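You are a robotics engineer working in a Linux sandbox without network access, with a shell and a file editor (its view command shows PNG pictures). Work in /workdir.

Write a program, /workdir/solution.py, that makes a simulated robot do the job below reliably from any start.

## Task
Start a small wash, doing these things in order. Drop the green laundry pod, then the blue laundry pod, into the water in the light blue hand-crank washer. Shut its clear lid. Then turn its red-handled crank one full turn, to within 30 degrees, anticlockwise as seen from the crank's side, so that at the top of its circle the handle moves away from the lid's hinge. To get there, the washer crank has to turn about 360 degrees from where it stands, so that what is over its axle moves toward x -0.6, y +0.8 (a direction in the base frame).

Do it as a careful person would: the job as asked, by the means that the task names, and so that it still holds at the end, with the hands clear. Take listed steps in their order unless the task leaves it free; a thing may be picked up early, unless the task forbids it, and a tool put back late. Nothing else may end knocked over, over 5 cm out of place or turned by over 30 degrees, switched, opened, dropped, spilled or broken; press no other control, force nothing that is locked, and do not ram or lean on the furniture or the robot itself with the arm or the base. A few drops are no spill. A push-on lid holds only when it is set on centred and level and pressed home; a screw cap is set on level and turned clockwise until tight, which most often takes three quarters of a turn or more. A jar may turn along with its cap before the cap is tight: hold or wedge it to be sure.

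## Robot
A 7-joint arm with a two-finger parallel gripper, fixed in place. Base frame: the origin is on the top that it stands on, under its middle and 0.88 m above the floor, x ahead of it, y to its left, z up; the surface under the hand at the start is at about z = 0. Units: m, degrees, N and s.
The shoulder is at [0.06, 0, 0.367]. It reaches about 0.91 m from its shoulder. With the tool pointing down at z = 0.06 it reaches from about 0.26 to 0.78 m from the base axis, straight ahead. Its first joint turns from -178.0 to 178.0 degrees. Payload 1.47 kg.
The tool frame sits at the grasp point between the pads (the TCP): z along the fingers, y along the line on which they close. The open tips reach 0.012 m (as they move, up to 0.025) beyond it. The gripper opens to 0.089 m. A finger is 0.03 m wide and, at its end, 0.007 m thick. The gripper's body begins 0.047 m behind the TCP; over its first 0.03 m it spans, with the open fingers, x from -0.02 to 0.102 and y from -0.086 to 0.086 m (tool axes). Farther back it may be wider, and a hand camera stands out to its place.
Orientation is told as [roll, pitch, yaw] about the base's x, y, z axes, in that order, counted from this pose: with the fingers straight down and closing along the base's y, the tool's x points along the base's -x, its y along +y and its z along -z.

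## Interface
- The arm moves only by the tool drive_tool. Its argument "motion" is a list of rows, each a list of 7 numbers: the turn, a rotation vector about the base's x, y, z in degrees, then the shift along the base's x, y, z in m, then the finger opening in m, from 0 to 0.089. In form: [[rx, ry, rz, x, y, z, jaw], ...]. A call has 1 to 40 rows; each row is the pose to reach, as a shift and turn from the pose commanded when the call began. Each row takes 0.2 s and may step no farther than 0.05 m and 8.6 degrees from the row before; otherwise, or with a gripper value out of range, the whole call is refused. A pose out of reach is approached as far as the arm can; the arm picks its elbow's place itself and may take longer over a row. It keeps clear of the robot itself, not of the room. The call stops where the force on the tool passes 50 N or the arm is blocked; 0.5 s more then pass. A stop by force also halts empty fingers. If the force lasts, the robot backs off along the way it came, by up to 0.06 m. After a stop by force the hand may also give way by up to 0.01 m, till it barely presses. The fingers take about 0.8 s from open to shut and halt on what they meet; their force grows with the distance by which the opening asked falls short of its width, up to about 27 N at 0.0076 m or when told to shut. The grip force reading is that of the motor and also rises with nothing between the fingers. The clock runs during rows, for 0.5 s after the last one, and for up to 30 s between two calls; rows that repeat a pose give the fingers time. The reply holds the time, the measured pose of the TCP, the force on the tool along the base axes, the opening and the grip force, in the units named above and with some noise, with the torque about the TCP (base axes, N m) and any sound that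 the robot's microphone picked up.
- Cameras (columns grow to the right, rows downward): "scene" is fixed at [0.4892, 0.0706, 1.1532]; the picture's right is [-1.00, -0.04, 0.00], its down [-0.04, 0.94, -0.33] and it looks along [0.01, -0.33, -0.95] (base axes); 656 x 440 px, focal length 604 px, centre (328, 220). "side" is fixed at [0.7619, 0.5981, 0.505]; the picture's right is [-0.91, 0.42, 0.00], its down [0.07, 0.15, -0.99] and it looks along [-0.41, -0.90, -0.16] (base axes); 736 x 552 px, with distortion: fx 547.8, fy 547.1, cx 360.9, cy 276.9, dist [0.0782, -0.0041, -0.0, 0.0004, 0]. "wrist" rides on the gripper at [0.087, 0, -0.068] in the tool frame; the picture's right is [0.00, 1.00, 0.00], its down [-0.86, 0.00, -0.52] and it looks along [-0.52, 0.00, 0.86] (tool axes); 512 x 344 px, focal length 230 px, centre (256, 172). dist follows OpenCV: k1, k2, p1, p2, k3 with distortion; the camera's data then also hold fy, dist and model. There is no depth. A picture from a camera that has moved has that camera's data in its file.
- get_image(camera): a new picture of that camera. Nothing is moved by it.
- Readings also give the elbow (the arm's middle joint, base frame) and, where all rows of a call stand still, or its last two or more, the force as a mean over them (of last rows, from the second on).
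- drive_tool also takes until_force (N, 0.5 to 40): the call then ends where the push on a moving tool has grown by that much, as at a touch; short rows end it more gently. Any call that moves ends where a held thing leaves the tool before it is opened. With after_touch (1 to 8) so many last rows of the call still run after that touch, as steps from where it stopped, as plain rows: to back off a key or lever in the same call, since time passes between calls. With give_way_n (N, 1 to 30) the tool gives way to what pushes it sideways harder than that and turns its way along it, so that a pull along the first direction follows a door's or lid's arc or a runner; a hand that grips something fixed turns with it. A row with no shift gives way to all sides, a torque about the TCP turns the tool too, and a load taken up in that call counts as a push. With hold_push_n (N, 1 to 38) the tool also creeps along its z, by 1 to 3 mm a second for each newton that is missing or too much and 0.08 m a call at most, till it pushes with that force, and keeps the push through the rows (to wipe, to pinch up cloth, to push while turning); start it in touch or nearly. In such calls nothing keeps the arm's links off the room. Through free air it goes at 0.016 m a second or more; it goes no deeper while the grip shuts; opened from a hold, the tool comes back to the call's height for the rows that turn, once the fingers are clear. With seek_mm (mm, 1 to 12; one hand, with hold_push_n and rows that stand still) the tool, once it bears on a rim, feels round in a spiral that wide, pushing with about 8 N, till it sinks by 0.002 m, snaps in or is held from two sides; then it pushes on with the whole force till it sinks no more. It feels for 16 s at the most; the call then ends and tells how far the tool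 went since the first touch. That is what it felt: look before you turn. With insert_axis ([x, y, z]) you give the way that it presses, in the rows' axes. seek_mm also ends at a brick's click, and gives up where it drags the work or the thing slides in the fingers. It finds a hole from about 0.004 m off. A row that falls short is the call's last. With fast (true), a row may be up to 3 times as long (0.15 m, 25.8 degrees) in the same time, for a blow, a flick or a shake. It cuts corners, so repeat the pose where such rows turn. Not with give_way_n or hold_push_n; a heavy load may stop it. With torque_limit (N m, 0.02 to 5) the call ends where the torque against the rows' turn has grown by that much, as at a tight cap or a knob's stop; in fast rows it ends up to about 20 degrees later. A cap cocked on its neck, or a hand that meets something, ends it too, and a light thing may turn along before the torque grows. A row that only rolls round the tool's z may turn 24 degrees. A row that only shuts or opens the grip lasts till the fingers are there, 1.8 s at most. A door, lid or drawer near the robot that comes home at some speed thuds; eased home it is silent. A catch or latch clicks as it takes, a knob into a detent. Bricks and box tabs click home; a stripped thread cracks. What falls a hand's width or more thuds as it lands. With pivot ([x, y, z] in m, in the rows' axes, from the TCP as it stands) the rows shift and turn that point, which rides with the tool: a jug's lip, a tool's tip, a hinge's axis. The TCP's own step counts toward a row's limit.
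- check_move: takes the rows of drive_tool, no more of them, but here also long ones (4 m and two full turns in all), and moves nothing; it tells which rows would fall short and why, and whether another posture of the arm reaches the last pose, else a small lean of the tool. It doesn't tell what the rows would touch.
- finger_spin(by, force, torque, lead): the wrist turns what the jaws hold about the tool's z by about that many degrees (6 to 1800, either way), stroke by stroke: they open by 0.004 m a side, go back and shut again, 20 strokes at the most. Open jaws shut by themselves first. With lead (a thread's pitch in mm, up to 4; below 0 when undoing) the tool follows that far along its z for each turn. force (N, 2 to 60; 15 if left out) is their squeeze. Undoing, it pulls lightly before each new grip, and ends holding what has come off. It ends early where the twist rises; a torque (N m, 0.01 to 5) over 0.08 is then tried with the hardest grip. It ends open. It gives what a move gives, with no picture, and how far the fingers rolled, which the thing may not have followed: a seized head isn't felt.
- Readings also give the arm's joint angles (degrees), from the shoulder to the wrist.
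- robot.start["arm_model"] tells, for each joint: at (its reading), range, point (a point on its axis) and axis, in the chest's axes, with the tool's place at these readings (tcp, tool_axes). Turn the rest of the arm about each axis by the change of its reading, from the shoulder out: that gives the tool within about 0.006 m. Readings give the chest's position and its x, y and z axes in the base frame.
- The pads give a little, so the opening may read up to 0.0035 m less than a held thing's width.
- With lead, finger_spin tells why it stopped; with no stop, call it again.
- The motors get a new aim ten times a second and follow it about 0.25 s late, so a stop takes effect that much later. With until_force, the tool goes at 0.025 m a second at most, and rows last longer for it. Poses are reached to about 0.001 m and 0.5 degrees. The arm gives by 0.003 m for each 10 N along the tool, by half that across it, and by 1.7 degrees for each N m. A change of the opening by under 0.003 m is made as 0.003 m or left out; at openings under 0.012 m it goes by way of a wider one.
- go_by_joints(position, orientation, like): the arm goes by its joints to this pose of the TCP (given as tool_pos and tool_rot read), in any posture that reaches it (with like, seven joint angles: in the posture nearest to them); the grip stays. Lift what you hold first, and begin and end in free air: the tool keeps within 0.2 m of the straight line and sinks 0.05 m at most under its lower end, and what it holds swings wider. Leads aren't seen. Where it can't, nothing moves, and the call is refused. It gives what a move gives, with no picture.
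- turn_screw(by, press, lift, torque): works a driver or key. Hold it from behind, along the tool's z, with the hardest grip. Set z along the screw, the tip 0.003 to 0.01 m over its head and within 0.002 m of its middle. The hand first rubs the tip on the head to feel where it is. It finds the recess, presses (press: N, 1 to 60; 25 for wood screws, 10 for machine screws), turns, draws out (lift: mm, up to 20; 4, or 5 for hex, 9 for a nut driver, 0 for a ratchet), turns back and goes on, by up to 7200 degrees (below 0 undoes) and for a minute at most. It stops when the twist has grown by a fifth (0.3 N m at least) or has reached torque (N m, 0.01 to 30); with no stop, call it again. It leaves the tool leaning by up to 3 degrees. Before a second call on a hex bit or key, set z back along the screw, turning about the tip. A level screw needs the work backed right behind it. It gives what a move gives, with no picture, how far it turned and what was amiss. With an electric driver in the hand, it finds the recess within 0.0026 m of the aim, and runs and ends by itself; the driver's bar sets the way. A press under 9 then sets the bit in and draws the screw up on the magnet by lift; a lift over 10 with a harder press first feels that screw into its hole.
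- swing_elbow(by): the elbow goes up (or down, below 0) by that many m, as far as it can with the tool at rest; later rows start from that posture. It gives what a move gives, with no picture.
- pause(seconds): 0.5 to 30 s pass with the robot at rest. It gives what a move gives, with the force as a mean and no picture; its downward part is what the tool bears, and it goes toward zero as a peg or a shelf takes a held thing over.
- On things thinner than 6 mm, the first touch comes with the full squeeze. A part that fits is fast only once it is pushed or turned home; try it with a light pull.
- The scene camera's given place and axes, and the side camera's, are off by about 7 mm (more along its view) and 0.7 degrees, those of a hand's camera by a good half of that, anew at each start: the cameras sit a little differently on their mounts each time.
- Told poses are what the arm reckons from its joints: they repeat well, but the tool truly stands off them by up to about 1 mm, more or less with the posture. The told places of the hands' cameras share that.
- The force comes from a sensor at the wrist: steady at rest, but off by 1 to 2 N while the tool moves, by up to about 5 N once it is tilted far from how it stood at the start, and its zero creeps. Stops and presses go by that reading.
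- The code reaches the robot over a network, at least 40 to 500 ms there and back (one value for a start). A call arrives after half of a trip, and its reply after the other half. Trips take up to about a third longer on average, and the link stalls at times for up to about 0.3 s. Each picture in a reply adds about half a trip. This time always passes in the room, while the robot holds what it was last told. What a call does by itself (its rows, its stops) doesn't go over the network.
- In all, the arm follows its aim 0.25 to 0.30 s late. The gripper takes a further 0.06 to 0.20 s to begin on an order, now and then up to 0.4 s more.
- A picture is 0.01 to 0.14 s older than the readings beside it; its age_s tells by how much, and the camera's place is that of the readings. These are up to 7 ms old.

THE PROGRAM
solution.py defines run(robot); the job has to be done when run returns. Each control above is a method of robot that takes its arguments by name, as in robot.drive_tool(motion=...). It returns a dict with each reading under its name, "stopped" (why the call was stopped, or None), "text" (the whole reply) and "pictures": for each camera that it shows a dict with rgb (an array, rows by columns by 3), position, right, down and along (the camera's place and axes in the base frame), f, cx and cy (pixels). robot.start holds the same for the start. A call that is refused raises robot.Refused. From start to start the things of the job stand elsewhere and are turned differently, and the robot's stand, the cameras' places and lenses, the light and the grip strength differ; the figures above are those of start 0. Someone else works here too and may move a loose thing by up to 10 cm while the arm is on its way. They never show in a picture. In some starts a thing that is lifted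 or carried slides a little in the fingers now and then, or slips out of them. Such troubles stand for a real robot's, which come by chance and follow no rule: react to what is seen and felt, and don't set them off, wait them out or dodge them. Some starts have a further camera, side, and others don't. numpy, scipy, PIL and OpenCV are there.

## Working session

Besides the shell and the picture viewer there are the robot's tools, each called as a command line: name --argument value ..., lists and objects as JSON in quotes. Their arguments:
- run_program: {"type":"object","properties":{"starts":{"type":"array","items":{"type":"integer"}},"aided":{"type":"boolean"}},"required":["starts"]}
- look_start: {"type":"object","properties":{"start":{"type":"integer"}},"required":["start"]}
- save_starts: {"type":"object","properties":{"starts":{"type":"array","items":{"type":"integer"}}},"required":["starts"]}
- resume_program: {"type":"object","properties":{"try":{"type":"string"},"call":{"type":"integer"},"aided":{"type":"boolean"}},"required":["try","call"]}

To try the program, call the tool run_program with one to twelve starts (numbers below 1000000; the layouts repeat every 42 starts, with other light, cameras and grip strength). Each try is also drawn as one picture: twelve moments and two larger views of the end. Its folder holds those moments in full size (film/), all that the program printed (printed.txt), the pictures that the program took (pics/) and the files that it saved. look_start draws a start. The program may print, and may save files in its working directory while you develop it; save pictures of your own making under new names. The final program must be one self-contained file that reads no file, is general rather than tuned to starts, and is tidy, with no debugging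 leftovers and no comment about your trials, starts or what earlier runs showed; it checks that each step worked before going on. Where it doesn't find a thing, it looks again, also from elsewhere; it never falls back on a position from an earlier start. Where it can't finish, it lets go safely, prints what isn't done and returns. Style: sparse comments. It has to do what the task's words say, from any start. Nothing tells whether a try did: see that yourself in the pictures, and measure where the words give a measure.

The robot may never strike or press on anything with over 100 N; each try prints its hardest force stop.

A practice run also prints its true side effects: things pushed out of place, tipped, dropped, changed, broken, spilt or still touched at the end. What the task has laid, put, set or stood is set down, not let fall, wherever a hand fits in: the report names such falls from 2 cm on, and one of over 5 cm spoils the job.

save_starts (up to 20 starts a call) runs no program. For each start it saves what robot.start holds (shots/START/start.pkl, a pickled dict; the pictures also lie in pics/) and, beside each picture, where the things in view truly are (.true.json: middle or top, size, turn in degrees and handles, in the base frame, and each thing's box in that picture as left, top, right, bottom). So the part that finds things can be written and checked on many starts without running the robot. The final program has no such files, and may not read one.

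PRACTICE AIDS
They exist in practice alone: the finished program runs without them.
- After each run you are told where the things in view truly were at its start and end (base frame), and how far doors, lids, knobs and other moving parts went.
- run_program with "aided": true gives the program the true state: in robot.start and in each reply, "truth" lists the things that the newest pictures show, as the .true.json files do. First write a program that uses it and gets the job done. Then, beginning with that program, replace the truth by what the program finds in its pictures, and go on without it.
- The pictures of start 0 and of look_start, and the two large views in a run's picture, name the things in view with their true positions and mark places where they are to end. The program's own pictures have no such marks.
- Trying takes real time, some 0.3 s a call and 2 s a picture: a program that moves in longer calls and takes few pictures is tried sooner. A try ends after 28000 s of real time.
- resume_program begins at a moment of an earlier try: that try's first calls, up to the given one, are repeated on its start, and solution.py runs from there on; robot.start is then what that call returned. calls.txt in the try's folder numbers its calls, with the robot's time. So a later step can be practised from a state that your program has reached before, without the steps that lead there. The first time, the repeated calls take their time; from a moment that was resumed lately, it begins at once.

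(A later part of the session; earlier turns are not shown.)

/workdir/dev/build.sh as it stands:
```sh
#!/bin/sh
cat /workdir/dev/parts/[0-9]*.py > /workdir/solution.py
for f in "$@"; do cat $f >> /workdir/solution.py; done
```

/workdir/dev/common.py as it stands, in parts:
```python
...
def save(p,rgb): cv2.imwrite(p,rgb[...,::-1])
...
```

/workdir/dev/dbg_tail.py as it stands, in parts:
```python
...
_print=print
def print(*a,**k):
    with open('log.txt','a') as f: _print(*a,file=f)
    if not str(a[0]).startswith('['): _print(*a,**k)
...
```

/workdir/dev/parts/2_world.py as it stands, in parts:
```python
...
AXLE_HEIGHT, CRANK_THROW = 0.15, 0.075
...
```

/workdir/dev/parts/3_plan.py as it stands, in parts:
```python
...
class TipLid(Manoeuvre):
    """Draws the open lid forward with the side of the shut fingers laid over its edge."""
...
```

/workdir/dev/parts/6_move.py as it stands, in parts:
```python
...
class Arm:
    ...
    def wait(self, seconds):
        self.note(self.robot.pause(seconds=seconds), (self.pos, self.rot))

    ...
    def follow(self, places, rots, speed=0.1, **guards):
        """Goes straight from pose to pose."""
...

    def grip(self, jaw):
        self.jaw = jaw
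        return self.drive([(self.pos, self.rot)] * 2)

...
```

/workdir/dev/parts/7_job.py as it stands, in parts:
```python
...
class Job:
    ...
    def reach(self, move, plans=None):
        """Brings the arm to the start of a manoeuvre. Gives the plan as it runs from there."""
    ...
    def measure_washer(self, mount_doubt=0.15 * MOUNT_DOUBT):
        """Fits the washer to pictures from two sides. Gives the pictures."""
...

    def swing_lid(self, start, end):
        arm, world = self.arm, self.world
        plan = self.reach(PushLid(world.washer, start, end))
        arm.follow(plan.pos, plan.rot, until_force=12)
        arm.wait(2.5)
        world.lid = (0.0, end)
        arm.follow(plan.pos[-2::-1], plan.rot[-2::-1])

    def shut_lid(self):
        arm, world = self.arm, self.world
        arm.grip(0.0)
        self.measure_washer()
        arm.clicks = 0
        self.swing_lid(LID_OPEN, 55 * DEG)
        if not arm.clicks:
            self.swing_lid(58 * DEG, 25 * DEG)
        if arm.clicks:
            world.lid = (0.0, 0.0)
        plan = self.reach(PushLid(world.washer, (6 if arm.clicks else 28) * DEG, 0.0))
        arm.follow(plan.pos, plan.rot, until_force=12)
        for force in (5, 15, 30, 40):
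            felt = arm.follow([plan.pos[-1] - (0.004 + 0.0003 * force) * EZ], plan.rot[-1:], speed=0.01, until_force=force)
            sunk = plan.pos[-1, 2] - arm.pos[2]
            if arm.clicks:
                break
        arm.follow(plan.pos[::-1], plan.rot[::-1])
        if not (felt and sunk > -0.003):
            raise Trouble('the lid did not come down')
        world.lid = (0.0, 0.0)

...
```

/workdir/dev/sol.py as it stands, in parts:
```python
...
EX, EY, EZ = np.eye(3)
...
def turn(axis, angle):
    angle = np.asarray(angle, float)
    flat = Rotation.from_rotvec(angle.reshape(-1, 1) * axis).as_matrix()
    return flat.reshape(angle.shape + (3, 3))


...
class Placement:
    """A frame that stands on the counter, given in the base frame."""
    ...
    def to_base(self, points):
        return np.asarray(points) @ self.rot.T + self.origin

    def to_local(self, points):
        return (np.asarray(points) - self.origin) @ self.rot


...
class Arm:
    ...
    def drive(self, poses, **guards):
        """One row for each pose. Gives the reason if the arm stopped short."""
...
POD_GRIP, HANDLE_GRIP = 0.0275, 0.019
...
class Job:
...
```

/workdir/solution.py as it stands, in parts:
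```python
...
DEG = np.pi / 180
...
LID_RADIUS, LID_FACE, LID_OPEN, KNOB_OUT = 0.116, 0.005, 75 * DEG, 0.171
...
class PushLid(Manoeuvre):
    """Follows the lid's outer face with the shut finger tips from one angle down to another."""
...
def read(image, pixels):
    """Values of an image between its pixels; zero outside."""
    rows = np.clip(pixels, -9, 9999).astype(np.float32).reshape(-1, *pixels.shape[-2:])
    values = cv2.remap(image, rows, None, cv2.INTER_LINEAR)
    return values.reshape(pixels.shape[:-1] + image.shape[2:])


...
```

```bash
cd /workdir; grep -h "heard\|click\|thud" runs/01[2-4]*/log.txt | cut -c1-200 | head -50; cat runs/014_start138/log.txt | cut -c1-160 | head -90
```

```text
[ 158  25]    ! None ['heard: click'] F [0.0, -0.6, -0.3] pos [0.6088, -0.1394, 0.4095]
[ 156  19]    ! None ['heard: click'] F [0.1, 0.0, 0.2] pos [0.5957, -0.0274, 0.3758]
[ 156  16]    ! None ['heard: click'] F [0.5, -0.1, 0.8] pos [0.6467, -0.0729, 0.3988]
[ 126  13]    ! None ['heard: thud'] F [-0.1, 0.2, 0.9] pos [0.704, -0.0273, 0.2244]
[ 156  17]    ! None ['heard: click'] F [0.2, 0.1, -0.1] pos [0.6539, -0.0029, 0.4059]
[ 208  29]    ! None ['heard: click'] F [-0.4, -0.4, 0.5] pos [0.6576, 0.0251, 0.4205]
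[ 165  19]    ! None ['heard: click'] F [0.0, -0.5, -0.1] pos [0.6472, -0.0103, 0.3959]
[ 149  21]    ! None ['heard: click'] F [-0.1, 0.0, 0.4] pos [0.5505, -0.1632, 0.3993]
[ 162  29]    ! None ['heard: click'] F [0.4, 1.2, 0.7] pos [0.4485, -0.5533, 0.4148]
[  54  11]    ! None ['heard: thud'] F [0.0, 0.0, 0.0] pos [0.5961, -0.1752, 0.243]
[ 127  18]    ! None ['heard: click'] F [-0.2, -0.1, 0.0] pos [0.6819, -0.0949, 0.3906]
[ 156  20]    ! None ['heard: click'] F [-0.1, 0.3, 0.3] pos [0.3265, -0.4856, 0.4096]
[ 152  18]    ! None ['heard: click'] F [1.1, 0.0, 0.0] pos [0.6, -0.0187, 0.3892]
[   0   2] room 2 1.15 (-0.4243 -0.4923 359.5)
[   4   2] reach Look 1.26 [30,-1,-43,81,11,111,-150] 
[   7   2]    go None [11,0,-21,83,16,86,-91] dev 18 washer 1.64
[   7   2] reach Look 1.26 [29,0,-40,83,16,86,-91] 
[  12   3] reach LookAtWasher 1.32 [18,28,-42,60,8,87,-5] 
[  12   3]   fit 1 (0.6022 -0.1998 354.6) c 0.4 [71 18 10] [0.99 1.   1.  ] True 
[  20   4] reach LookAtWasher 1.56 [21,43,-22,48,-22,99,128] 
[  20   4]   fit 1 (0.6057 -0.2036 354.3) c 0.1 [64 16 13] [0.94 0.89 1.  ] True 
[  20   5]   fit 2 (0.6033 -0.2019 354.6) c 0.2 [133  34  23] [0.96 0.94 1.  ] True [ 1.7 -0.  -4.5 -0.   0.2 -0. ]
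[  20   7] room 4 0.97 (-0.4283 -0.4913 -0.5)
[  20   7]   pods green [('(0.2383 0.0399 5.0)', 0.88, True)]
[  20   7]   pods green [('(0.2499 0.0214 10.0)', 0.46, False)]
[  20   7]   pods green [('(0.2468 0.0270 6.0)', 0.7, True)]
[  20   7]   pods green []
[  20   8]   pods blue [('(0.2589 -0.0813 29.0)', 0.99, False)]
[  20   8]   pods blue [('(0.2697 -0.0987 27.0)', 0.98, False)]
[  20   8]   pods blue []
[  20   8]   pods blue [('(0.2679 -0.0951 30.0)', 1.0, True)]
[  34   8] reach Look 1.72 [38,-3,-6,155,-12,52,149] 
[  34   8]   pods green [('(0.2457 0.0251 6.0)', 1.0, True)]
[  39   9] reach Pick 1.67 [27,0,-16,159,-3,44,5] 
[  40   9]   pods green [('(0.2480 0.0263 1.0)', 0.97, True)]
[  43   9]   pods green [('(0.2471 0.0277 7.0)', 0.96, True)]
[  48   9]   grip 0.0313 11.9 F [-1.0, -0.5, 5.2] crank 0
[  58  11] reach Drop 0.70 [-27,-3,4,136,59,16,82] 
[  58  11]   fit 1 (0.6013 -0.2032 354.1) c 0.2 [70  0  0] [0.97 0.   0.  ] False 
[  69  11]   tub green [ 0.03  -0.06   0.105]
Done: drop in the green pod
[  79  13] reach Look 1.49 [-31,-6,-3,156,8,45,-145] 
[  79  13]   pods blue [('(0.2650 -0.0962 30.0)', 1.0, True)]
[  84  13] reach Pick 1.20 [-26,-3,13,162,-18,36,-28] 
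[  85  13]   pods blue [('(0.2686 -0.0934 31.0)', 0.97, True)]
[  89  14]   pods blue [('(0.2668 -0.0943 32.0)', 0.99, True)]
[  93  14]   grip 0.0308 12.1 F [-0.3, 0.3, 0.6] crank 0
[ 102  16]    go None [-16,-3,-10,139,7,15,124] dev 7 room 1.32
[ 104  16]    go None [-14,-4,-10,138,7,13,132] dev 8 room 1.22
[ 104  16] reach Drop 0.76 [-7,-4,-18,138,6,13,133] 
[ 104  16]   fit 1 (0.6025 -0.2029 354.3) c 0.2 [59  0  2] [0.89 0.   1.  ] False 
[ 114  16]   tub blue [-0.014 -0.056  0.105]
Done: drop in the blue pod
[ 120  18]    go None [15,-6,-51,155,3,-7,133] dev 9 room 1.23
[ 122  18]    go None [61,-2,-75,168,3,10,156] dev 23 self 2.23
[ 128  18] reach LookAtWasher 1.60 [31,29,-28,86,-32,73,90] 
[ 128  18]   fit 1 (0.6038 -0.2008 354.1) c -0.3 [57 18  9] [0.86 1.   1.  ] True 
[ 136  19] reach LookAtWasher 1.65 [10,17,-13,84,-19,71,-32] 
[ 136  19]   fit 1 (0.6027 -0.2011 354.1) c -0.8 [62 18 13] [0.97 1.   1.  ] True 
[ 136  20]   fit 2 (0.6032 -0.2012 354.1) c -0.5 [119  35  22] [0.92 0.97 1.  ] True [ 2.  -0.1 -4.7 -0.   0.2 -0. ]
[ 142  21] reach PushLid 1.54 [21,1,-10,106,-41,78,28] 
[ 149  21]    ! None ['heard: click'] F [-0.1, 0.0, 0.4] pos [0.5505, -0.1632, 0.3993]
[ 157  21]    go None [-7,3,-9,123,-42,46,18] dev 12 room 1.63
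[ 157  21] reach PushLid 1.63 [5,3,-21,122,-41,46,17] 
[ 162  21]    ! stopped in row 3: the force on the tool changed by as much as was asked; the commanded pose now lies on the row's line, as far along as the tool
Done: shut the lid
[ 165  21] reach LookAtWasher 1.72 [8,7,-17,104,-19,53,47] 
[ 165  22]   fit 1 (0.6030 -0.2017 354.1) c -0.6 [59 12  0] [0.95 0.67 0.  ] True 
[ 170  22] reach LookAtWasher 1.38 [6,11,-21,97,-8,60,-78] 
[ 170  23]   fit 1 (0.6026 -0.2010 354.7) c 1.1 [70 18  5] [0.97 1.   1.  ] True 
[ 170  23]   fit 2 (0.6026 -0.2015 354.5) c 0.6 [129  30   5] [0.96 0.83 1.  ] True [ 2.1  0.1 -4.5 -0.   0.2 -0. ]
[ 187  34] reach TurnCrank 0.79 [20,49,-48,78,28,40,-24] 1-91
[ 194  34]   grip 0.0232 16.8 F [0.3, 0.6, 0.3] crank 1
[ 202  34]   grip 0.0232 16.2 F [-0.2, 0.8, 0.1] crank 31
[ 210  34]   grip 0.0235 16.3 F [2.2, -2.4, 0.3] crank 61
[ 224  34] reach LookAtWasher 1.44 [12,19,-30,88,0,65,2] 
[ 224  35]   fit 1 (0.6029 -0.2014 355.0) c 83.0 [57  9  8] [0.95 1.   1.  ] True 
[ 229  35] reach LookAtWasher 1.72 [12,28,-27,77,-5,74,116] 
[ 229  36]   fit 1 (0.6031 -0.2017 354.6) c 84.9 [52 18  0] [0.91 1.   0.  ] True 
[ 229  36]   fit 2 (0.6028 -0.2016 354.6) c 84.8 [107  27   8] [0.91 1.   1.  ] True [ 2.3  0.1 -4.5 -0.   0.2 -0. ]
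[ 268  62] reach PushCrank 1.22 [-9,59,-22,49,11,56,-121] 85-115
[ 286  63] reach LookAtWasher 1.72 [-3,43,-9,46,-10,94,78] 
[ 286  63]   fit 1 (0.6027 -0.2016 355.4) c 111.9 [62 18  2] [0.91 1.   1.  ] True 
[ 290  64] reach LookAtWasher 1.59 [-4,32,-10,64,-7,82,-32] 
[ 290  64]   fit 1 (0.6037 -0.2006 355.2) c 112.7 [52 18  5] [0.84 1.   0.62] True 
[ 290  65]   fit 2 (0.6030 -0.2009 355.2) c 112.8 [113  36   8] [0.87 1.   0.8 ] True [ 2.2  0.4 -4.  -0.1  0.2 -0. ]
[ 328  94] reach PushCrank 1.12 [-48,72,48,45,-26,55,-53] 113-143
[ 342  95] reach LookAtWasher 1.55 [-13,37,6,54,-18,90,86] 
[ 342  95]   fit 1 (0.6030 -0.2013 355.3) c 141.4 [62 18  1] [0.9 1.  1. ] True 
[ 347  96] reach LookAtWasher 1.29 [13,20,-33,85,4,69,-36] 
[ 347  96]   fit 1 (0.6022 -0.2017 354.3) c 143.7 [57 17  8] [0.92 0.94 1.  ] True 
[ 347  97]   fit 2 (0.6028 -0.2017 355.1) c 141.8 [118  35   9] [0.89 0.97 1.  ] True [ 2.3  0.2 -4.3 -0.   0.2 -0. ]
[ 384 136] reach PushCrank 0.36 [-17,65,-9,46,6,52,35] 142-172
[ 397 136] reach LookAtWasher 1.66 [0,34,-17,62,-4,84,63] 
[ 397 137]   fit 1 (0.6027 -0.2017 354.7) c 174.0 [64 18  3] [1. 1. 1.] True 
[ 402 137] reach LookAtWasher 1.58 [-13,21,-1,71,-3,80,-64] 
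[ 402 137]   fit 1 (0.6030 -0.2014 353.9) c 174.8 [64 17  8] [0.98 0.94 1.  ] True 
[ 402 138]   fit 2 (0.6029 -0.2016 354.5) c 174.1 [127  35  11] [0.98 0.97 1.  ] True [ 2.2  0.2 -4.2 -0.   0.2 -0. ]
[ 416 143] reach TurnCrank 0.78 [10,78,-10,48,-64,72,37] 174-264
[ 423 143]   grip 0.0235 16.4 F [0.1, 0.2, 0.7] crank 174
[ 431 143]   grip 0.0235 16.3 F [-2.8, -1.3, 1.2] crank 204
[ 439 143]   grip 0.0235 16.3 F [0.3, -0.2, 0.5] crank 234
[ 449 144] reach LookAtWasher 1.72 [-12,28,7,72,-22,79,88] 
```

```bash
cd /workdir/dev; python - <<'E'
p='parts/7_job.py'
s=open(p).read()
old=s[s.index("    def swing_lid(self, start, end):"):s.index("        if arm.clicks:\n            world.lid = (0.0, 0.0)")]
new='''    def swing_lid(self, move):
        arm, world = self.arm, self.world
        plan = self.reach(move)
        if not arm.follow(plan.pos, plan.rot, until_force=12):
            world.lid = (0.0, move.angles[-1])
        arm.wait(2.5)
        arm.back_out(plan)

    def shut_lid(self):
        arm, world = self.arm, self.world
        arm.grip(0.0)
        self.measure_washer()
        arm.clicks = 0
        self.swing_lid(TipLid(world.washer, LID_OPEN, 55 * DEG))
        if not arm.clicks:
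            self.swing_lid(PushLid(world.washer, 58 * DEG, 25 * DEG))
'''
s=s.replace(old,new)
open(p,'w').write(s)
p='parts/6_move.py'
s=open(p).read()
s=s.replace('''    def grip(self, jaw):
''','''    def back_out(self, plan):
        """Returns along a plan from wherever the tool has got to."""
        passed = max(np.argmin(np.linalg.norm(plan.pos - self.pos, axis=1)) - 1, 0)
        self.follow(plan.pos[passed::-1], plan.rot[passed::-1])

    def grip(self, jaw):
''')
open(p,'w').write(s)
E
./build.sh dbg_tail.py; python -c "import ast;ast.parse(open('/workdir/solution.py').read())"
```

```text
(no output)
```

run_program --starts '[189,181,183,177,178,202]'

```text
start 189: the program ran to its end; ended at 972 s after 454 calls; force stops 0; side effects: none; picture: runs/019_start189/film.png
truly, at the start (base frame, m): laundry pod middle [-0.023, -0.164, 0.009], turned 41.0 degrees; hand-crank washer middle [0.202, 0.408, 0.109], turned -55.0 degrees; laundry pod middle [0.195, 0.066, 0.009], turned 139.0 degrees; hand-crank washer lid middle [0.267, 0.456, 0.333], turned to 74.7 degrees (shut 0.0, open 100.0); washer crank middle [0.286, 0.271, 0.201], turned to -0.0 degrees (shut 0.0, open 360.0); dryer sheet box middle [0.305, 0.522, 0.635], turned -89.0 degrees; colour sheet box middle [0.37, 0.522, 0.635], turned -88.0 degrees; floor cleaner bottle middle [0.309, -0.11, 0.709], turned -98.0 degrees; colour sheet box middle [0.436, 0.522, 0.635], turned -92.0 degrees; floor cleaner bottle middle [0.382, -0.109, 0.709], turned -95.0 degrees; floor cleaner bottle cap middle [0.309, -0.11, 0.822], turned -98.0 degrees; floor cleaner bottle cap middle [0.382, -0.109, 0.822], turned -95.0 degrees; detergent dispenser pump middle [0.342, 0.01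, 0.22], slid to -0.0 (shut 0.0, open 0.014); drain cleaner bottle middle [0.309, -0.204, 0.699], turned -91.0 degrees
truly, at the end (base frame, m): laundry pod middle [0.163, 0.474, 0.103], turned -167.0 degrees; hand-crank washer middle [0.201, 0.407, 0.109], turned -56.0 degrees; laundry pod middle [0.148, 0.43, 0.102], turned 178.0 degrees; hand-crank washer lid middle [0.191, 0.404, 0.218], turned to -0.0 degrees (shut 0.0, open 100.0); washer crank middle [0.285, 0.27, 0.201], turned to 357.3 degrees (shut 0.0, open 360.0); dryer sheet box middle [0.305, 0.522, 0.635], turned -89.0 degrees; colour sheet box middle [0.37, 0.522, 0.635], turned -88.0 degrees; colour sheet box middle [0.436, 0.522, 0.635], turned -92.0 degrees; salt block middle [0.313, 0.664, 0.62], turned -87.0 degrees; detergent dispenser pump middle [0.342, 0.01, 0.22], slid to -0.0 (shut 0.0, open 0.014); dryer sheet box middle [0.389, 0.659, 0.635], turned -86.0 degrees
truly, parts that move: hand-crank washer lid turns from 0 (shut) to 100 (open) degrees: 74.7 at the start, -0 to 74.7 on the way, -0 at the end; washer crank turns from 0 (shut) to 360 (open) degrees: -0 at the start, -0 to 357.3 on the way, 357.3 at the end; detergent dispenser pump slides from 0 (shut) to 14 (open) mm: -0 at the start, -0 to -0 on the way, -0 at the end; right laundry drawer slides from 0 (shut) to 420 (open) mm: 0 at the start, 0 to 0 on the way, 0 at the end; top centre laundry drawer slides from 0 (shut) to 420 (open) mm: 0 at the start, 0 to 0 on the way, 0 at the end; spin dryer lid turns from 0 (shut) to 100 (open) degrees: -0 at the start, -0 to -0 on the way, -0 at the end; spin dryer power switch turns from 0 (shut) to 12 (open) degrees: -0 at the start, -0 to -0 on the way, -0 at the end; spin dryer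 drum turns from 0 (shut) to 360 (open) degrees: -0 at the start, -0 to -0 on the way, -0 at the end
Done: drop in the green pod
Done: drop in the blue pod
Done: shut the lid
Done: turn the crank

start 181: the program ran to its end; ended at 380 s after 183 calls; force stops 0; side effects: none; picture: runs/019_start181/film.png
truly, at the start (base frame, m): laundry pod middle [0.364, -0.377, 0.009], turned -159.0 degrees; hand-crank washer middle [0.444, -0.57, 0.109], turned -146.0 degrees; laundry pod middle [0.225, -0.123, 0.009], turned -89.0 degrees; hand-crank washer lid middle [0.491, -0.635, 0.333], turned to 74.7 degrees (shut 0.0, open 100.0); washer crank middle [0.305, -0.651, 0.201], turned to -0.0 degrees (shut 0.0, open 360.0)
truly, at the end (base frame, m): laundry pod middle [0.51, -0.548, 0.103], turned -143.0 degrees; hand-crank washer middle [0.443, -0.569, 0.109], turned -146.0 degrees; laundry pod middle [0.471, -0.596, 0.103], turned -53.0 degrees; hand-crank washer lid middle [0.44, -0.56, 0.218], turned to -0.0 degrees (shut 0.0, open 100.0); washer crank middle [0.305, -0.65, 0.201], turned to 359.9 degrees (shut 0.0, open 360.0); dryer sheet box middle [0.295, -0.726, 0.635], turned 136.0 degrees; salt block middle [0.39, -0.832, 0.62], turned 138.0 degrees; colour sheet box middle [0.249, -0.772, 0.635], turned 137.0 degrees; colour sheet box middle [0.202, -0.819, 0.635], turned 133.0 degrees; dryer sheet box middle [0.333, -0.882, 0.635], turned 139.0 degrees
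truly, parts that move: hand-crank washer lid turns from 0 (shut) to 100 (open) degrees: 74.7 at the start, -0 to 74.7 on the way, -0 at the end; washer crank turns from 0 (shut) to 360 (open) degrees: -0 at the start, -0.3 to 360.3 on the way, 359.9 at the end; top centre laundry drawer slides from 0 (shut) to 420 (open) mm: 0 at the start, 0 to 0 on the way, 0 at the end; middle centre laundry drawer slides from 0 (shut) to 420 (open) mm: 0 at the start, 0 to 0 on the way, 0 at the end; detergent dispenser pump slides from 0 (shut) to 14 (open) mm: -0 at the start, -0 to -0 on the way, -0 at the end; spin dryer power switch turns from 0 (shut) to 12 (open) degrees: -0 at the start, -0 to -0 on the way, -0 at the end; spin dryer lid turns from 0 (shut) to 100 (open) degrees: -0 at the start, -0 to -0 on the way, -0 at the end; spin dryer drum turns from 0 (shut) to 360 (open) degrees: -0 at the start, -0 to -0 on the way, -0 at the end
Done: drop in the green pod
Done: drop in the blue pod
Done: shut the lid
Done: turn the crank

start 183: the program ran to its end; ended at 294 s after 150 calls; force stops 0; side effects: none; picture: runs/019_start183/film.png
truly, at the start (base frame, m): laundry pod middle [0.285, -0.021, 0.009], turned -52.0 degrees; hand-crank washer middle [0.606, -0.205, 0.109], turned -172.0 degrees; laundry pod middle [0.549, 0.005, 0.009], turned 38.0 degrees; hand-crank washer lid middle [0.619, -0.284, 0.333], turned to 74.7 degrees (shut 0.0, open 100.0); washer crank middle [0.445, -0.217, 0.201], turned to -0.0 degrees (shut 0.0, open 360.0)
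truly, at the end (base frame, m): laundry pod middle [0.642, -0.141, 0.103], turned -64.0 degrees; hand-crank washer middle [0.606, -0.205, 0.109], turned -172.0 degrees; laundry pod middle [0.586, -0.263, 0.103], turned -12.0 degrees; hand-crank washer lid middle [0.607, -0.194, 0.218], turned to -0.0 degrees (shut 0.0, open 100.0); washer crank middle [0.446, -0.218, 0.201], turned to 359.0 degrees (shut 0.0, open 360.0); dryer sheet box middle [0.672, -0.305, 0.635], turned -179.0 degrees; colour sheet box middle [0.672, -0.37, 0.635], turned -178.0 degrees; salt block middle [0.814, -0.313, 0.62], turned -177.0 degrees; colour sheet box middle [0.672, -0.436, 0.635], turned 178.0 degrees; dryer sheet box middle [0.809, -0.389, 0.635], turned -176.0 degrees
truly, parts that move: hand-crank washer lid turns from 0 (shut) to 100 (open) degrees: 74.7 at the start, -0 to 74.7 on the way, -0 at the end; washer crank turns from 0 (shut) to 360 (open) degrees: -0 at the start, -0.3 to 359 on the way, 359 at the end; detergent dispenser pump slides from 0 (shut) to 14 (open) mm: -0 at the start, -0 to -0 on the way, -0 at the end; top centre laundry drawer slides from 0 (shut) to 420 (open) mm: 0 at the start, 0 to 0 on the way, 0 at the end; right laundry drawer slides from 0 (shut) to 420 (open) mm: 0 at the start, 0 to 0 on the way, 0 at the end; spin dryer lid turns from 0 (shut) to 100 (open) degrees: -0 at the start, -0 to -0 on the way, -0 at the end; spin dryer drum turns from 0 (shut) to 360 (open) degrees: -0 at the start, -0 to -0 on the way, -0 at the end; middle centre laundry drawer slides from 0 (shut) to 420 (open) mm: 0 at the start, 0 to 0 on the way, 0 at the end
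Done: drop in the green pod
Done: drop in the blue pod
Done: shut the lid
Done: turn the crank

start 177: the program ran to its end; ended at 302 s after 156 calls; force stops 0; side effects: none; picture: runs/019_start177/film.png
truly, at the start (base frame, m): laundry pod middle [0.339, -0.165, 0.009], turned -70.0 degrees; hand-crank washer middle [0.63, -0.168, 0.109], turned -162.0 degrees; laundry pod middle [0.494, 0.089, 0.009], turned 69.0 degrees; hand-crank washer lid middle [0.657, -0.243, 0.333], turned to 74.7 degrees (shut 0.0, open 100.0); washer crank middle [0.474, -0.208, 0.201], turned to -0.0 degrees (shut 0.0, open 360.0)
truly, at the end (base frame, m): laundry pod middle [0.568, -0.124, 0.102], turned 46.0 degrees; hand-crank washer middle [0.629, -0.168, 0.109], turned -162.0 degrees; laundry pod middle [0.641, -0.137, 0.103], turned -147.0 degrees; hand-crank washer lid middle [0.629, -0.157, 0.218], turned to -0.0 degrees (shut 0.0, open 100.0); washer crank middle [0.474, -0.208, 0.201], turned to 360.9 degrees (shut 0.0, open 360.0); dryer sheet box middle [0.672, -0.305, 0.635], turned -179.0 degrees; colour sheet box middle [0.672, -0.37, 0.635], turned -178.0 degrees; salt block middle [0.814, -0.313, 0.62], turned -177.0 degrees; colour sheet box middle [0.672, -0.436, 0.635], turned 178.0 degrees; dryer sheet box middle [0.809, -0.389, 0.635], turned -176.0 degrees
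truly, parts that move: hand-crank washer lid turns from 0 (shut) to 100 (open) degrees: 74.7 at the start, -0 to 74.7 on the way, -0 at the end; washer crank turns from 0 (shut) to 360 (open) degrees: -0 at the start, -0 to 360.9 on the way, 360.9 at the end; top centre laundry drawer slides from 0 (shut) to 420 (open) mm: 0 at the start, 0 to 0 on the way, 0 at the end; detergent dispenser pump slides from 0 (shut) to 14 (open) mm: -0 at the start, -0 to -0 on the way, -0 at the end; spin dryer power switch turns from 0 (shut) to 12 (open) degrees: -0 at the start, -0 to -0 on the way, -0 at the end; spin dryer drum turns from 0 (shut) to 360 (open) degrees: -0 at the start, -0 to -0 on the way, -0 at the end; spin dryer lid turns from 0 (shut) to 100 (open) degrees: -0 at the start, -0 to -0 on the way, -0 at the end
Done: drop in the green pod
Done: drop in the blue pod
Done: shut the lid
Done: turn the crank

start 178: the program ran to its end; ended at 260 s after 142 calls; force stops 0; side effects: spilled 7 ml or g; crank washer was pushed out of place; something was spilt; picture: runs/019_start178/film.png
truly, at the start (base frame, m): laundry pod middle [0.362, -0.062, 0.009], turned 49.0 degrees; hand-crank washer middle [0.647, 0.014, 0.109], turned -94.0 degrees; laundry pod middle [0.239, -0.071, 0.009], turned -40.0 degrees; hand-crank washer lid middle [0.728, 0.011, 0.333], turned to 74.7 degrees (shut 0.0, open 100.0); washer crank middle [0.627, -0.146, 0.201], turned to -0.0 degrees (shut 0.0, open 360.0)
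truly, at the end (base frame, m): laundry pod middle [0.47, 0.058, 0.103], turned 171.0 degrees; hand-crank washer middle [0.411, 0.044, 0.109], turned -67.0 degrees; laundry pod middle [0.428, -0.022, 0.102], turned 89.0 degrees; hand-crank washer lid middle [0.401, 0.042, 0.218], turned to -0.0 degrees (shut 0.0, open 100.0); washer crank middle [0.498, -0.094, 0.114], turned to 224.7 degrees (shut 0.0, open 360.0); detergent dispenser pump middle [0.21, -0.342, 0.22], slid to -0.0 (shut 0.0, open 0.014)
truly, parts that move: hand-crank washer lid turns from 0 (shut) to 100 (open) degrees: 74.7 at the start, -0 to 74.7 on the way, -0 at the end; washer crank turns from 0 (shut) to 360 (open) degrees: -0 at the start, -0.2 to 229.1 on the way, 224.7 at the end; detergent dispenser pump slides from 0 (shut) to 14 (open) mm: -0 at the start, -0 to -0 on the way, -0 at the end; top centre laundry drawer slides from 0 (shut) to 420 (open) mm: 0 at the start, 0 to 0 on the way, 0 at the end; spin dryer power switch turns from 0 (shut) to 12 (open) degrees: -0 at the start, -0 to -0 on the way, -0 at the end
Done: drop in the green pod
Done: drop in the blue pod
Done: shut the lid
Stopped: the washer could not be measured. Not done: turn the crank

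start 202: the program ran to its end; ended at 377 s after 188 calls; force stops 0; side effects: none; picture: runs/019_start202/film.png
truly, at the start (base frame, m): laundry pod middle [0.54, 0.075, 0.009], turned 93.0 degrees; hand-crank washer middle [0.647, -0.116, 0.109], turned -92.0 degrees; laundry pod middle [0.255, -0.15, 0.009], turned 126.0 degrees; hand-crank washer lid middle [0.728, -0.116, 0.333], turned to 74.7 degrees (shut 0.0, open 100.0); washer crank middle [0.632, -0.276, 0.201], turned to -0.0 degrees (shut 0.0, open 360.0)
truly, at the end (base frame, m): laundry pod middle [0.611, -0.136, 0.103], turned -113.0 degrees; hand-crank washer middle [0.647, -0.116, 0.109], turned -92.0 degrees; laundry pod middle [0.628, -0.087, 0.103], turned -39.0 degrees; hand-crank washer lid middle [0.637, -0.113, 0.218], turned to -0.0 degrees (shut 0.0, open 100.0); washer crank middle [0.635, -0.276, 0.201], turned to 356.8 degrees (shut 0.0, open 360.0); dryer sheet box middle [0.722, -0.305, 0.635], turned -179.0 degrees; colour sheet box middle [0.722, -0.37, 0.635], turned -178.0 degrees; salt block middle [0.864, -0.313, 0.62], turned -177.0 degrees; colour sheet box middle [0.722, -0.436, 0.635], turned 178.0 degrees; dryer sheet box middle [0.859, -0.389, 0.635], turned -176.0 degrees
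truly, parts that move: hand-crank washer lid turns from 0 (shut) to 100 (open) degrees: 74.7 at the start, -0 to 74.7 on the way, -0 at the end; washer crank turns from 0 (shut) to 360 (open) degrees: -0 at the start, -0.1 to 356.8 on the way, 356.8 at the end; detergent dispenser pump slides from 0 (shut) to 14 (open) mm: -0 at the start, -0 to -0 on the way, -0 at the end; top centre laundry drawer slides from 0 (shut) to 420 (open) mm: 0 at the start, 0 to 0 on the way, 0 at the end; right laundry drawer slides from 0 (shut) to 420 (open) mm: 0 at the start, 0 to 0 on the way, 0 at the end; spin dryer lid turns from 0 (shut) to 100 (open) degrees: -0 at the start, -0 to -0 on the way, -0 at the end; spin dryer drum turns from 0 (shut) to 360 (open) degrees: -0 at the start, -0 to -0 on the way, -0 at the end; spin dryer power switch turns from 0 (shut) to 12 (open) degrees: -0 at the start, -0 to -0 on the way, -0 at the end
Done: drop in the green pod
Done: drop in the blue pod
Done: shut the lid
Done: turn the crank
```

```bash
cd /workdir; grep -n "" runs/019_start178/log.txt | sed -n '/shut the lid/,$p' | cut -c1-190; tail -42 runs/019_start178/calls.txt | cut -c1-220
```

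```text
50:Done: shut the lid
51:[ 137  19] reach LookAtWasher 1.72 [10,0,-15,110,1,56,-3] 
52:[ 137  19]   fit 1 (0.6387 0.0167 266.1) c 0.1 [63 18  0] [0.91 1.   0.  ] True 
53:[ 142  20] reach LookAtWasher 1.72 [21,27,-18,72,-8,86,136] 
54:[ 142  20]   fit 1 (0.6390 0.0171 266.8) c 1.8 [57 13  0] [0.93 0.87 0.  ] True 
55:[ 142  21]   fit 2 (0.6389 0.0168 266.3) c 0.7 [120  31   0] [0.92 0.94 0.  ] True [-1.9  1.6  2.9 -0.1 -0.2 -0. ]
56:[ 165  32] reach TurnCrank 0.96 [10,47,-70,110,97,103,-14] 1-181
57:[ 172  32]   grip 0.0236 20.8 F [0.7, -0.8, 0.0] crank 1
58:[ 180  32]   grip 0.0232 20.8 F [0.6, -0.7, -0.4] crank 31
59:[ 188  32]   grip 0.0239 20.5 F [0.5, -0.5, -0.4] crank 61
60:[ 196  32]   grip 0.0236 20.9 F [-3.2, 0.8, 0.0] crank 91
61:[ 204  32]   grip 0.0232 20.6 F [-2.4, 0.3, -0.5] crank 121
62:[ 206  32]    ! stopped in row 7: the held thing left the tool; the commanded pose is now the measured one [] F [2.1, -1.0, -0.4] pos [0.5823, -0.1837, 0.0921]
63:[ 218  33]    ! None ['heard: click'] F [0.2, -0.5, 0.2] pos [0.5799, -0.0483, 0.376]
64:[ 218  33] reach LookAtWasher 1.72 [32,1,-39,109,5,57,-17] 
65:[ 218  34]   fit 1 (0.6487 0.0487 266.4) c 120.7 [3 0 0] [0.05 0.   0.  ] False 
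66:[ 218  34]   fit 1 (0.4058 0.0419 324.0) c 132.1 [45  7  1] [0.88 0.39 0.07] True 
67:[ 225  35]    go None [33,-5,-14,112,-17,84,122] dev 7 self 2.23
68:[ 226  35]    go None [33,-5,-14,112,-17,84,122] dev 7 self 2.23
69:[ 226  35] reach LookAtWasher 1.72 [26,-4,-8,112,-17,84,122] 
70:[ 226  35]   fit 1 (0.4032 0.0431 324.3) c 129.9 [64  4  0] [0.97 0.22 0.  ] False 
71:[ 226  36]   fit 1 (0.4033 0.0431 325.8) c 127.9 [63  2  0] [0.97 0.11 0.  ] False 
72:[ 232  36] reach LookAtWasher 1.72 [9,-13,-18,118,9,75,-53] 
73:[ 232  37]   fit 1 (0.4036 0.0427 325.3) c 125.5 [62  5  1] [0.93 0.28 0.1 ] False 
74:[ 232  37]   fit 1 (0.4035 0.0426 325.1) c 128.9 [61  3  1] [0.91 0.17 0.1 ] False 
75:[ 238  38] reach LookAtWasher 1.72 [5,-12,13,120,-16,77,99] 
76:[ 238  38]   fit 1 (0.4032 0.0430 324.1) c 129.3 [62  5  0] [0.95 0.28 0.  ] False 
77:[ 238  39]   fit 1 (0.4033 0.0431 325.2) c 127.3 [61  2  0] [0.94 0.11 0.  ] False 
78:[ 242  39] reach Look 1.72 [-7,-17,14,94,-9,111,110] 
79:[ 247  39] reach LookAtWasher 1.68 [-10,-29,-5,137,16,65,-49] 
80:[ 247  40]   fit 1 (0.4034 0.0428 325.7) c 124.2 [63  4  0] [0.94 0.22 0.  ] False 
81:[ 247  40]   fit 1 (0.4034 0.0428 325.7) c 124.2 [63  4  0] [0.94 0.22 0.  ] False 
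82:[ 253  40] reach LookAtWasher 1.72 [-2,-15,18,122,-13,76,110] 
83:[ 253  41]   fit 1 (0.4030 0.0429 324.5) c 128.6 [62  3  0] [0.95 0.17 0.  ] False 
84:[ 253  42]   fit 1 (0.4030 0.0429 324.5) c 128.6 [62  3  0] [0.95 0.17 0.  ] False 
85:[ 260  42] reach LookAtWasher 1.72 [-1,-17,-9,124,10,72,-65] 
86:[ 260  43]   fit 1 (0.4035 0.0430 326.2) c 123.1 [62  2  1] [0.91 0.11 0.2 ] False 
87:[ 260  43]   fit 1 (0.4034 0.0430 326.2) c 123.0 [62  2  0] [0.91 0.11 0.  ] False 
88:Stopped: the washer could not be measured. Not done: turn the crank
101 191.6 s drive_tool
102 194.0 s drive_tool
103 195.8 s drive_tool
104 198.1 s drive_tool
105 199.5 s drive_tool
106 201.7 s drive_tool
107 203.5 s drive_tool
108 205.7 s drive_tool
109 207.1 s drive_tool
110 208.3 s drive_tool
111 211.7 s drive_tool
112 213.7 s go_by_joints
113 215.0 s go_by_joints
114 216.4 s go_by_joints
115 217.6 s go_by_joints
116 218.4 s go_by_joints
117 218.5 s get_image
118 222.4 s go_by_joints
119 224.6 s go_by_joints
120 225.7 s go_by_joints
121 225.8 s get_image
122 226.9 s get_image
123 229.7 s go_by_joints
124 232.2 s go_by_joints
125 232.3 s get_image
126 236.0 s go_by_joints
127 238.3 s go_by_joints
128 238.4 s get_image
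129 239.4 s get_image
130 240.9 s go_by_joints
131 242.1 s go_by_joints
132 242.1 s get_image
133 244.9 s go_by_joints
134 247.3 s go_by_joints
135 247.4 s get_image
136 251.0 s go_by_joints
137 253.4 s go_by_joints
138 253.4 s get_image
139 254.7 s get_image
140 257.7 s go_by_joints
141 260.2 s go_by_joints
142 260.3 s get_image
```

View /workdir/runs/019_start178/film.png

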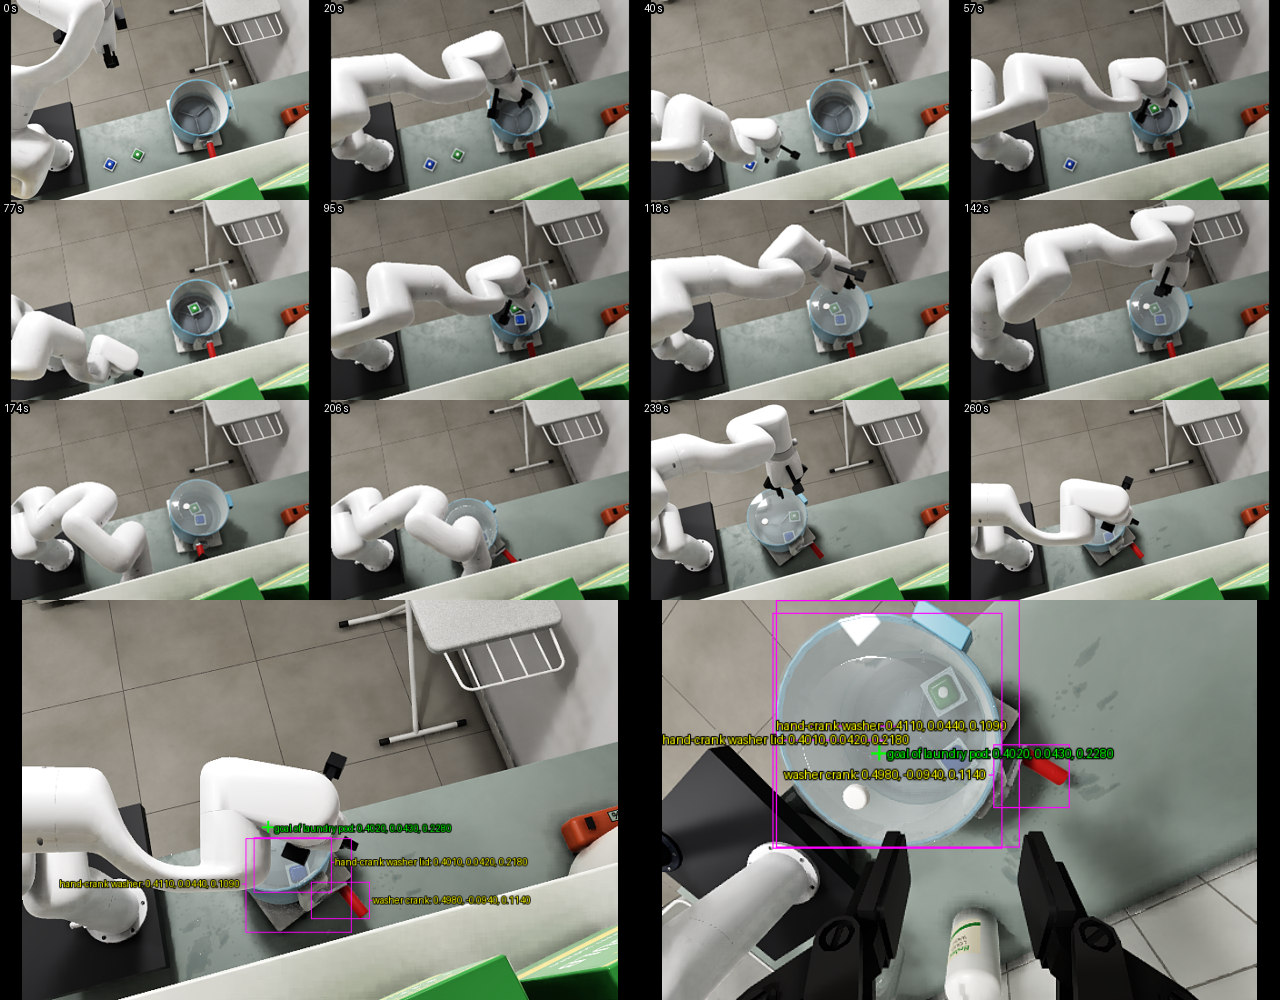

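```bash
cd /workdir; ls runs/019_start178/ runs/019_start178/film; head -50 runs/019_start178/log.txt | cut -c1-150; cat dev/e4.py | head -40
```

```text
runs/019_start178/:
calls.txt
film
film.png
log.txt
pics
printed.txt
solution.py
views.txt

runs/019_start178/film:
00_0s.png
01_20s.png
02_40s.png
03_57s.png
04_77s.png
05_95s.png
06_118s.png
07_142s.png
08_174s.png
09_206s.png
10_239s.png
11_260s.png
[   0   2] room 2 0.87 (-0.3498 -0.4995 0.2)
[   8   3] reach LookAtWasher 1.39 [43,-13,-42,125,-20,45,28] 
[   8   3]   fit 1 (0.6404 0.0139 266.0) c -0.1 [72 18  0] [1. 1. 0.] True 
[  13   3]    go None [15,-2,-3,117,-7,61,128] dev 14 lid 2.17
[  14   4] reach LookAtWasher 1.32 [6,-3,-3,113,-14,58,137] 
[  14   4]   fit 1 (0.6348 0.0168 266.3) c 1.0 [66 16  8] [0.92 1.   1.  ] True 
[  14   5]   fit 2 (0.6388 0.0169 266.3) c 0.9 [138  34   8] [0.96 1.   1.  ] True [-2.   1.9  2.5 -0.1 -0.2 -0. ]
[  14   8] room 4 0.76 (-0.3600 -0.4950 0.0)
[  14   8]   pods green []
[  14   8]   pods green [('(0.3605 -0.0583 -39.0)', 0.99, True)]
[  14   8]   pods green [('(0.3638 -0.0617 -40.0)', 0.98, True)]
[  14   8]   pods green []
[  14   8]   pods blue []
[  14   8]   pods blue [('(0.2389 -0.0663 -41.0)', 0.82, False)]
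[  14   8]   pods blue [('(0.2405 -0.0700 -41.0)', 1.0, True)]
[  14   9]   pods blue []
[  23   9] reach Look 1.72 [13,10,-8,137,-14,52,154] 
[  23   9]   pods green [('(0.3614 -0.0620 -43.0)', 1.0, True)]
[  28  10]    go None [8,-1,-19,163,-9,17,40] dev 9 self 2.23
[  29  10]    go None [8,-1,-19,163,-9,17,40] dev 9 self 2.23
[  29  10] reach Pick 1.50 [-1,-1,-10,163,-8,17,40] 
[  30  10]   pods green [('(0.3625 -0.0621 -45.0)', 0.99, True)]
[  33  10]   pods green [('(0.3627 -0.0640 -40.0)', 1.0, True)]
[  37  10]   grip 0.0317 10.2 F [1.0, -0.2, 2.8] crank 1
[  42  11]    go None [7,-1,-20,147,-4,24,63] dev 11 self 2.23
[  43  11]    go None [17,-2,-31,130,0,30,90] dev 22 room 2.10
[  46  11] reach Drop 1.42 [25,11,-26,111,9,49,130] 
[  46  11]   fit 1 (0.6387 0.0165 266.2) c 0.9 [46  0  0] [0.87 0.   0.  ] False 
[  56  11]   tub green [-0.024 -0.004  0.105]
Done: drop in the green pod
[  61  12] reach Look 1.72 [22,0,-31,152,-9,52,152] 
[  61  12]   pods blue [('(0.2394 -0.0708 -36.0)', 1.0, True)]
[  66  13] reach Pick 1.67 [15,-3,-39,162,-1,41,11] 
[  67  13]   pods blue [('(0.2415 -0.0723 -40.0)', 0.95, True)]
[  70  13]   pods blue [('(0.2388 -0.0725 -40.0)', 0.98, True)]
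[  74  13]   grip 0.0317 11.0 F [-0.4, 0.6, 3.8] crank 1
[  83  14] reach Drop 1.45 [-2,11,3,113,-9,42,144] 
[  83  14]   fit 1 (0.6384 0.0163 266.4) c 0.9 [52  0  0] [0.88 0.   0.  ] False 
[  93  14]   tub blue [0.018 0.014 0.105]
Done: drop in the blue pod
[  99  15] reach LookAtWasher 1.72 [-4,-4,3,117,-6,51,40] 
[  99  15]   fit 1 (0.6388 0.0164 266.1) c 0.1 [63 18  1] [1. 1. 1.] True 
[ 105  16] reach LookAtWasher 1.63 [7,29,-4,63,-12,98,152] 
[ 105  16]   fit 1 (0.6391 0.0161 265.9) c 0.0 [58 18  3] [0.98 1.   1.  ] True 
[ 105  17]   fit 2 (0.6389 0.0162 266.0) c 0.0 [121  36   4] [0.99 1.   1.  ] True [-1.9  1.7  2.9 -0.1 -0.2 -0. ]
[ 111  18] reach TipLid 1.36 [14,12,-9,86,-19,52,54] 
[ 118  18]    ! None ['heard: click'] F [0.8, -0.4, 0.8] pos [0.6351, 0.0141, 0.4292]
[ 128  19] reach PushLid 1.51 [17,11,-9,105,-1,65,-38] 
[ 133  19]    ! stopped in row 3: the force on the tool changed by as much as was asked; the commanded pose now lies on the row's line, as far along a
Done: shut the lid

def run(robot):
    job=Job(robot);job.survey();a=job.arm;w=job.world;rng=np.random.default_rng(1);rec=[]
    job.look_at(np.array([.3,0,0]),.33)
    for it in range(4000):
        az=rng.uniform(-70,70)*DEG;z=rng.choice([.03,.05,.08,.12,.16,.22]);u=np.array([np.cos(az),np.sin(az),0])
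        rot=turn(EZ,az)@turn(EY,rng.uniform(5,65)*DEG)@turn(EX,rng.uniform(-20,20)*DEG)@turn(EZ,-az)@turn(EZ,rng.uniform(-100,100)*DEG)@turn(EZ,np.arctan2(-a.rot[0,1],a.rot[1,1]))@TOOL_DOWN
        A=.06*EX+u*.27+z*EZ;B=.06*EX+u*.07+z*EZ
        spin=Rotation.from_matrix(rot@a.rot.T).as_rotvec();sh=np.linspace(0,1,12)[:,None]
        pos=np.r_[a.pos+(A-a.pos)*sh,np.linspace(A,B,41)];rots=np.r_[Rotation.from_rotvec(spin*sh).as_matrix()@a.rot,np.tile(rot,(41,1,1))]
        Q,_=track(a.q[None],pos[None],rots[None]);Q=Q[0];err=np.linalg.norm(tool_pose(Q)[0]-pos,axis=1)
        c=w.clearances(Q,a.jaw);c=np.minimum(c['self'],c['stand'])
        if c.min()>0 or c[:14].min()<2 or err[:np.argmax(c<0)].max()>.002: continue
        rows=[[*np.degrees(spin),*(p-a.pos),a.jaw] for p in np.linspace(A,B,41)[:40]]
        r=robot.check_move(motion=np.array(rows).tolist())
        rec.append(dict(Q=Q[12:].tolist(),txt=r['text'][:400],jaw=a.jaw));_json.dump(rec,open('rec.json','w'))
        if len(rec)>=50: break
```

```bash
cd /workdir; python - <<'E'
from PIL import Image
a=Image.open('runs/019_start178/film/08_174s.png');b=Image.open('runs/019_start178/film/09_206s.png');print(a.size)
m=Image.new('RGB',(a.width*2,a.height));m.paste(a,(0,0));m.paste(b,(a.width,0));m.save('/tmp/m.png')
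E
sed -n 85,112p runs/019_start178/calls.txt
```

```text
(640, 400)
85 161.9 s go_by_joints
86 163.3 s go_by_joints
87 164.2 s go_by_joints
88 165.1 s go_by_joints
89 168.9 s drive_tool
90 169.7 s drive_tool
91 171.7 s drive_tool
92 174.2 s drive_tool
93 175.9 s drive_tool
94 178.2 s drive_tool
95 180.0 s drive_tool
96 182.4 s drive_tool
97 183.8 s drive_tool
98 186.2 s drive_tool
99 188.0 s drive_tool
100 190.4 s drive_tool
101 191.6 s drive_tool
102 194.0 s drive_tool
103 195.8 s drive_tool
104 198.1 s drive_tool
105 199.5 s drive_tool
106 201.7 s drive_tool
107 203.5 s drive_tool
108 205.7 s drive_tool
109 207.1 s drive_tool
110 208.3 s drive_tool
111 211.7 s drive_tool
112 213.7 s go_by_joints
```

View /tmp/m.png

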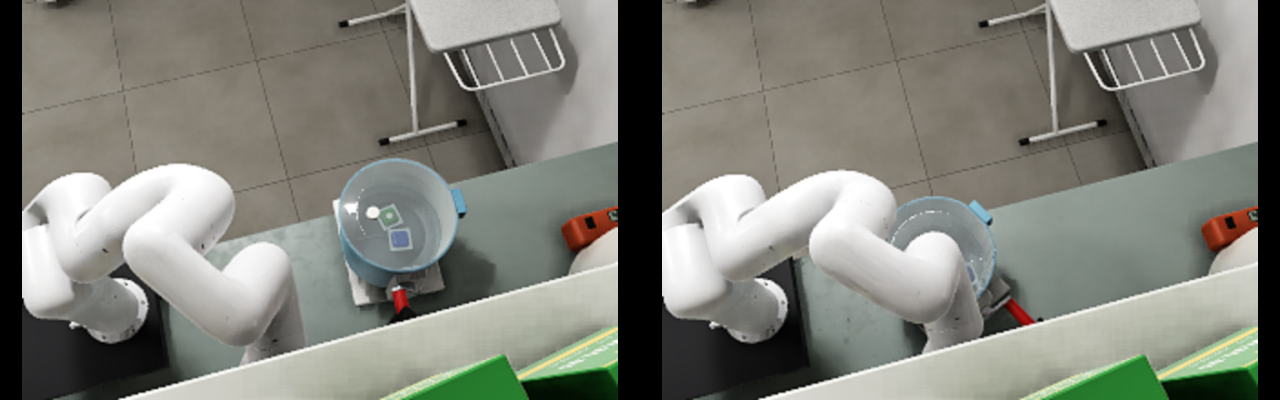

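```bash
cd /workdir/dev; cat > e5.py <<'E'

def run(robot):
    job=Job(robot);a=job.arm;w=job.world
    w.washer=Placement(0.6389,0.0168,266.3*DEG)
    a.jaw=HANDLE_GRIP
    def show(tag):
        r=robot.get_image(camera='scene')
        tr=r.get('truth')
        _print(tag,'F',a.reply['wrist_force'],'T',a.reply['ft_torque'],'op',a.opening,a.reply['grip_force'],'pos',w.washer.to_local(a.reply['tool_pos']).round(4))
        _print('    ',[(t.get('name','')[-8:],t.get('middle'),t.get('turn')) for t in (tr if isinstance(tr,list) else tr['things'])][:6] if tag else tr)
    _print(w.washer.rot.T@a.rot, a.reply['joint angles'])
    show('')
    ax=w.washer.rot[:,0];c=w.washer.to_base(AXLE_HEIGHT*EZ)
    p0,r0=a.pos,a.rot
    angs=np.arange(1,9)*30/8*DEG
    R=turn(ax,angs)
    st=a.drive([(c+r@(p0-c),r@r0) for r in R],until_force=20)
    _print(st,a.reply['text'])
    show('end')
    robot.get_image(camera='wrist')
E
./build.sh dbg_tail.py e5.py
```

```text
(no output)
```

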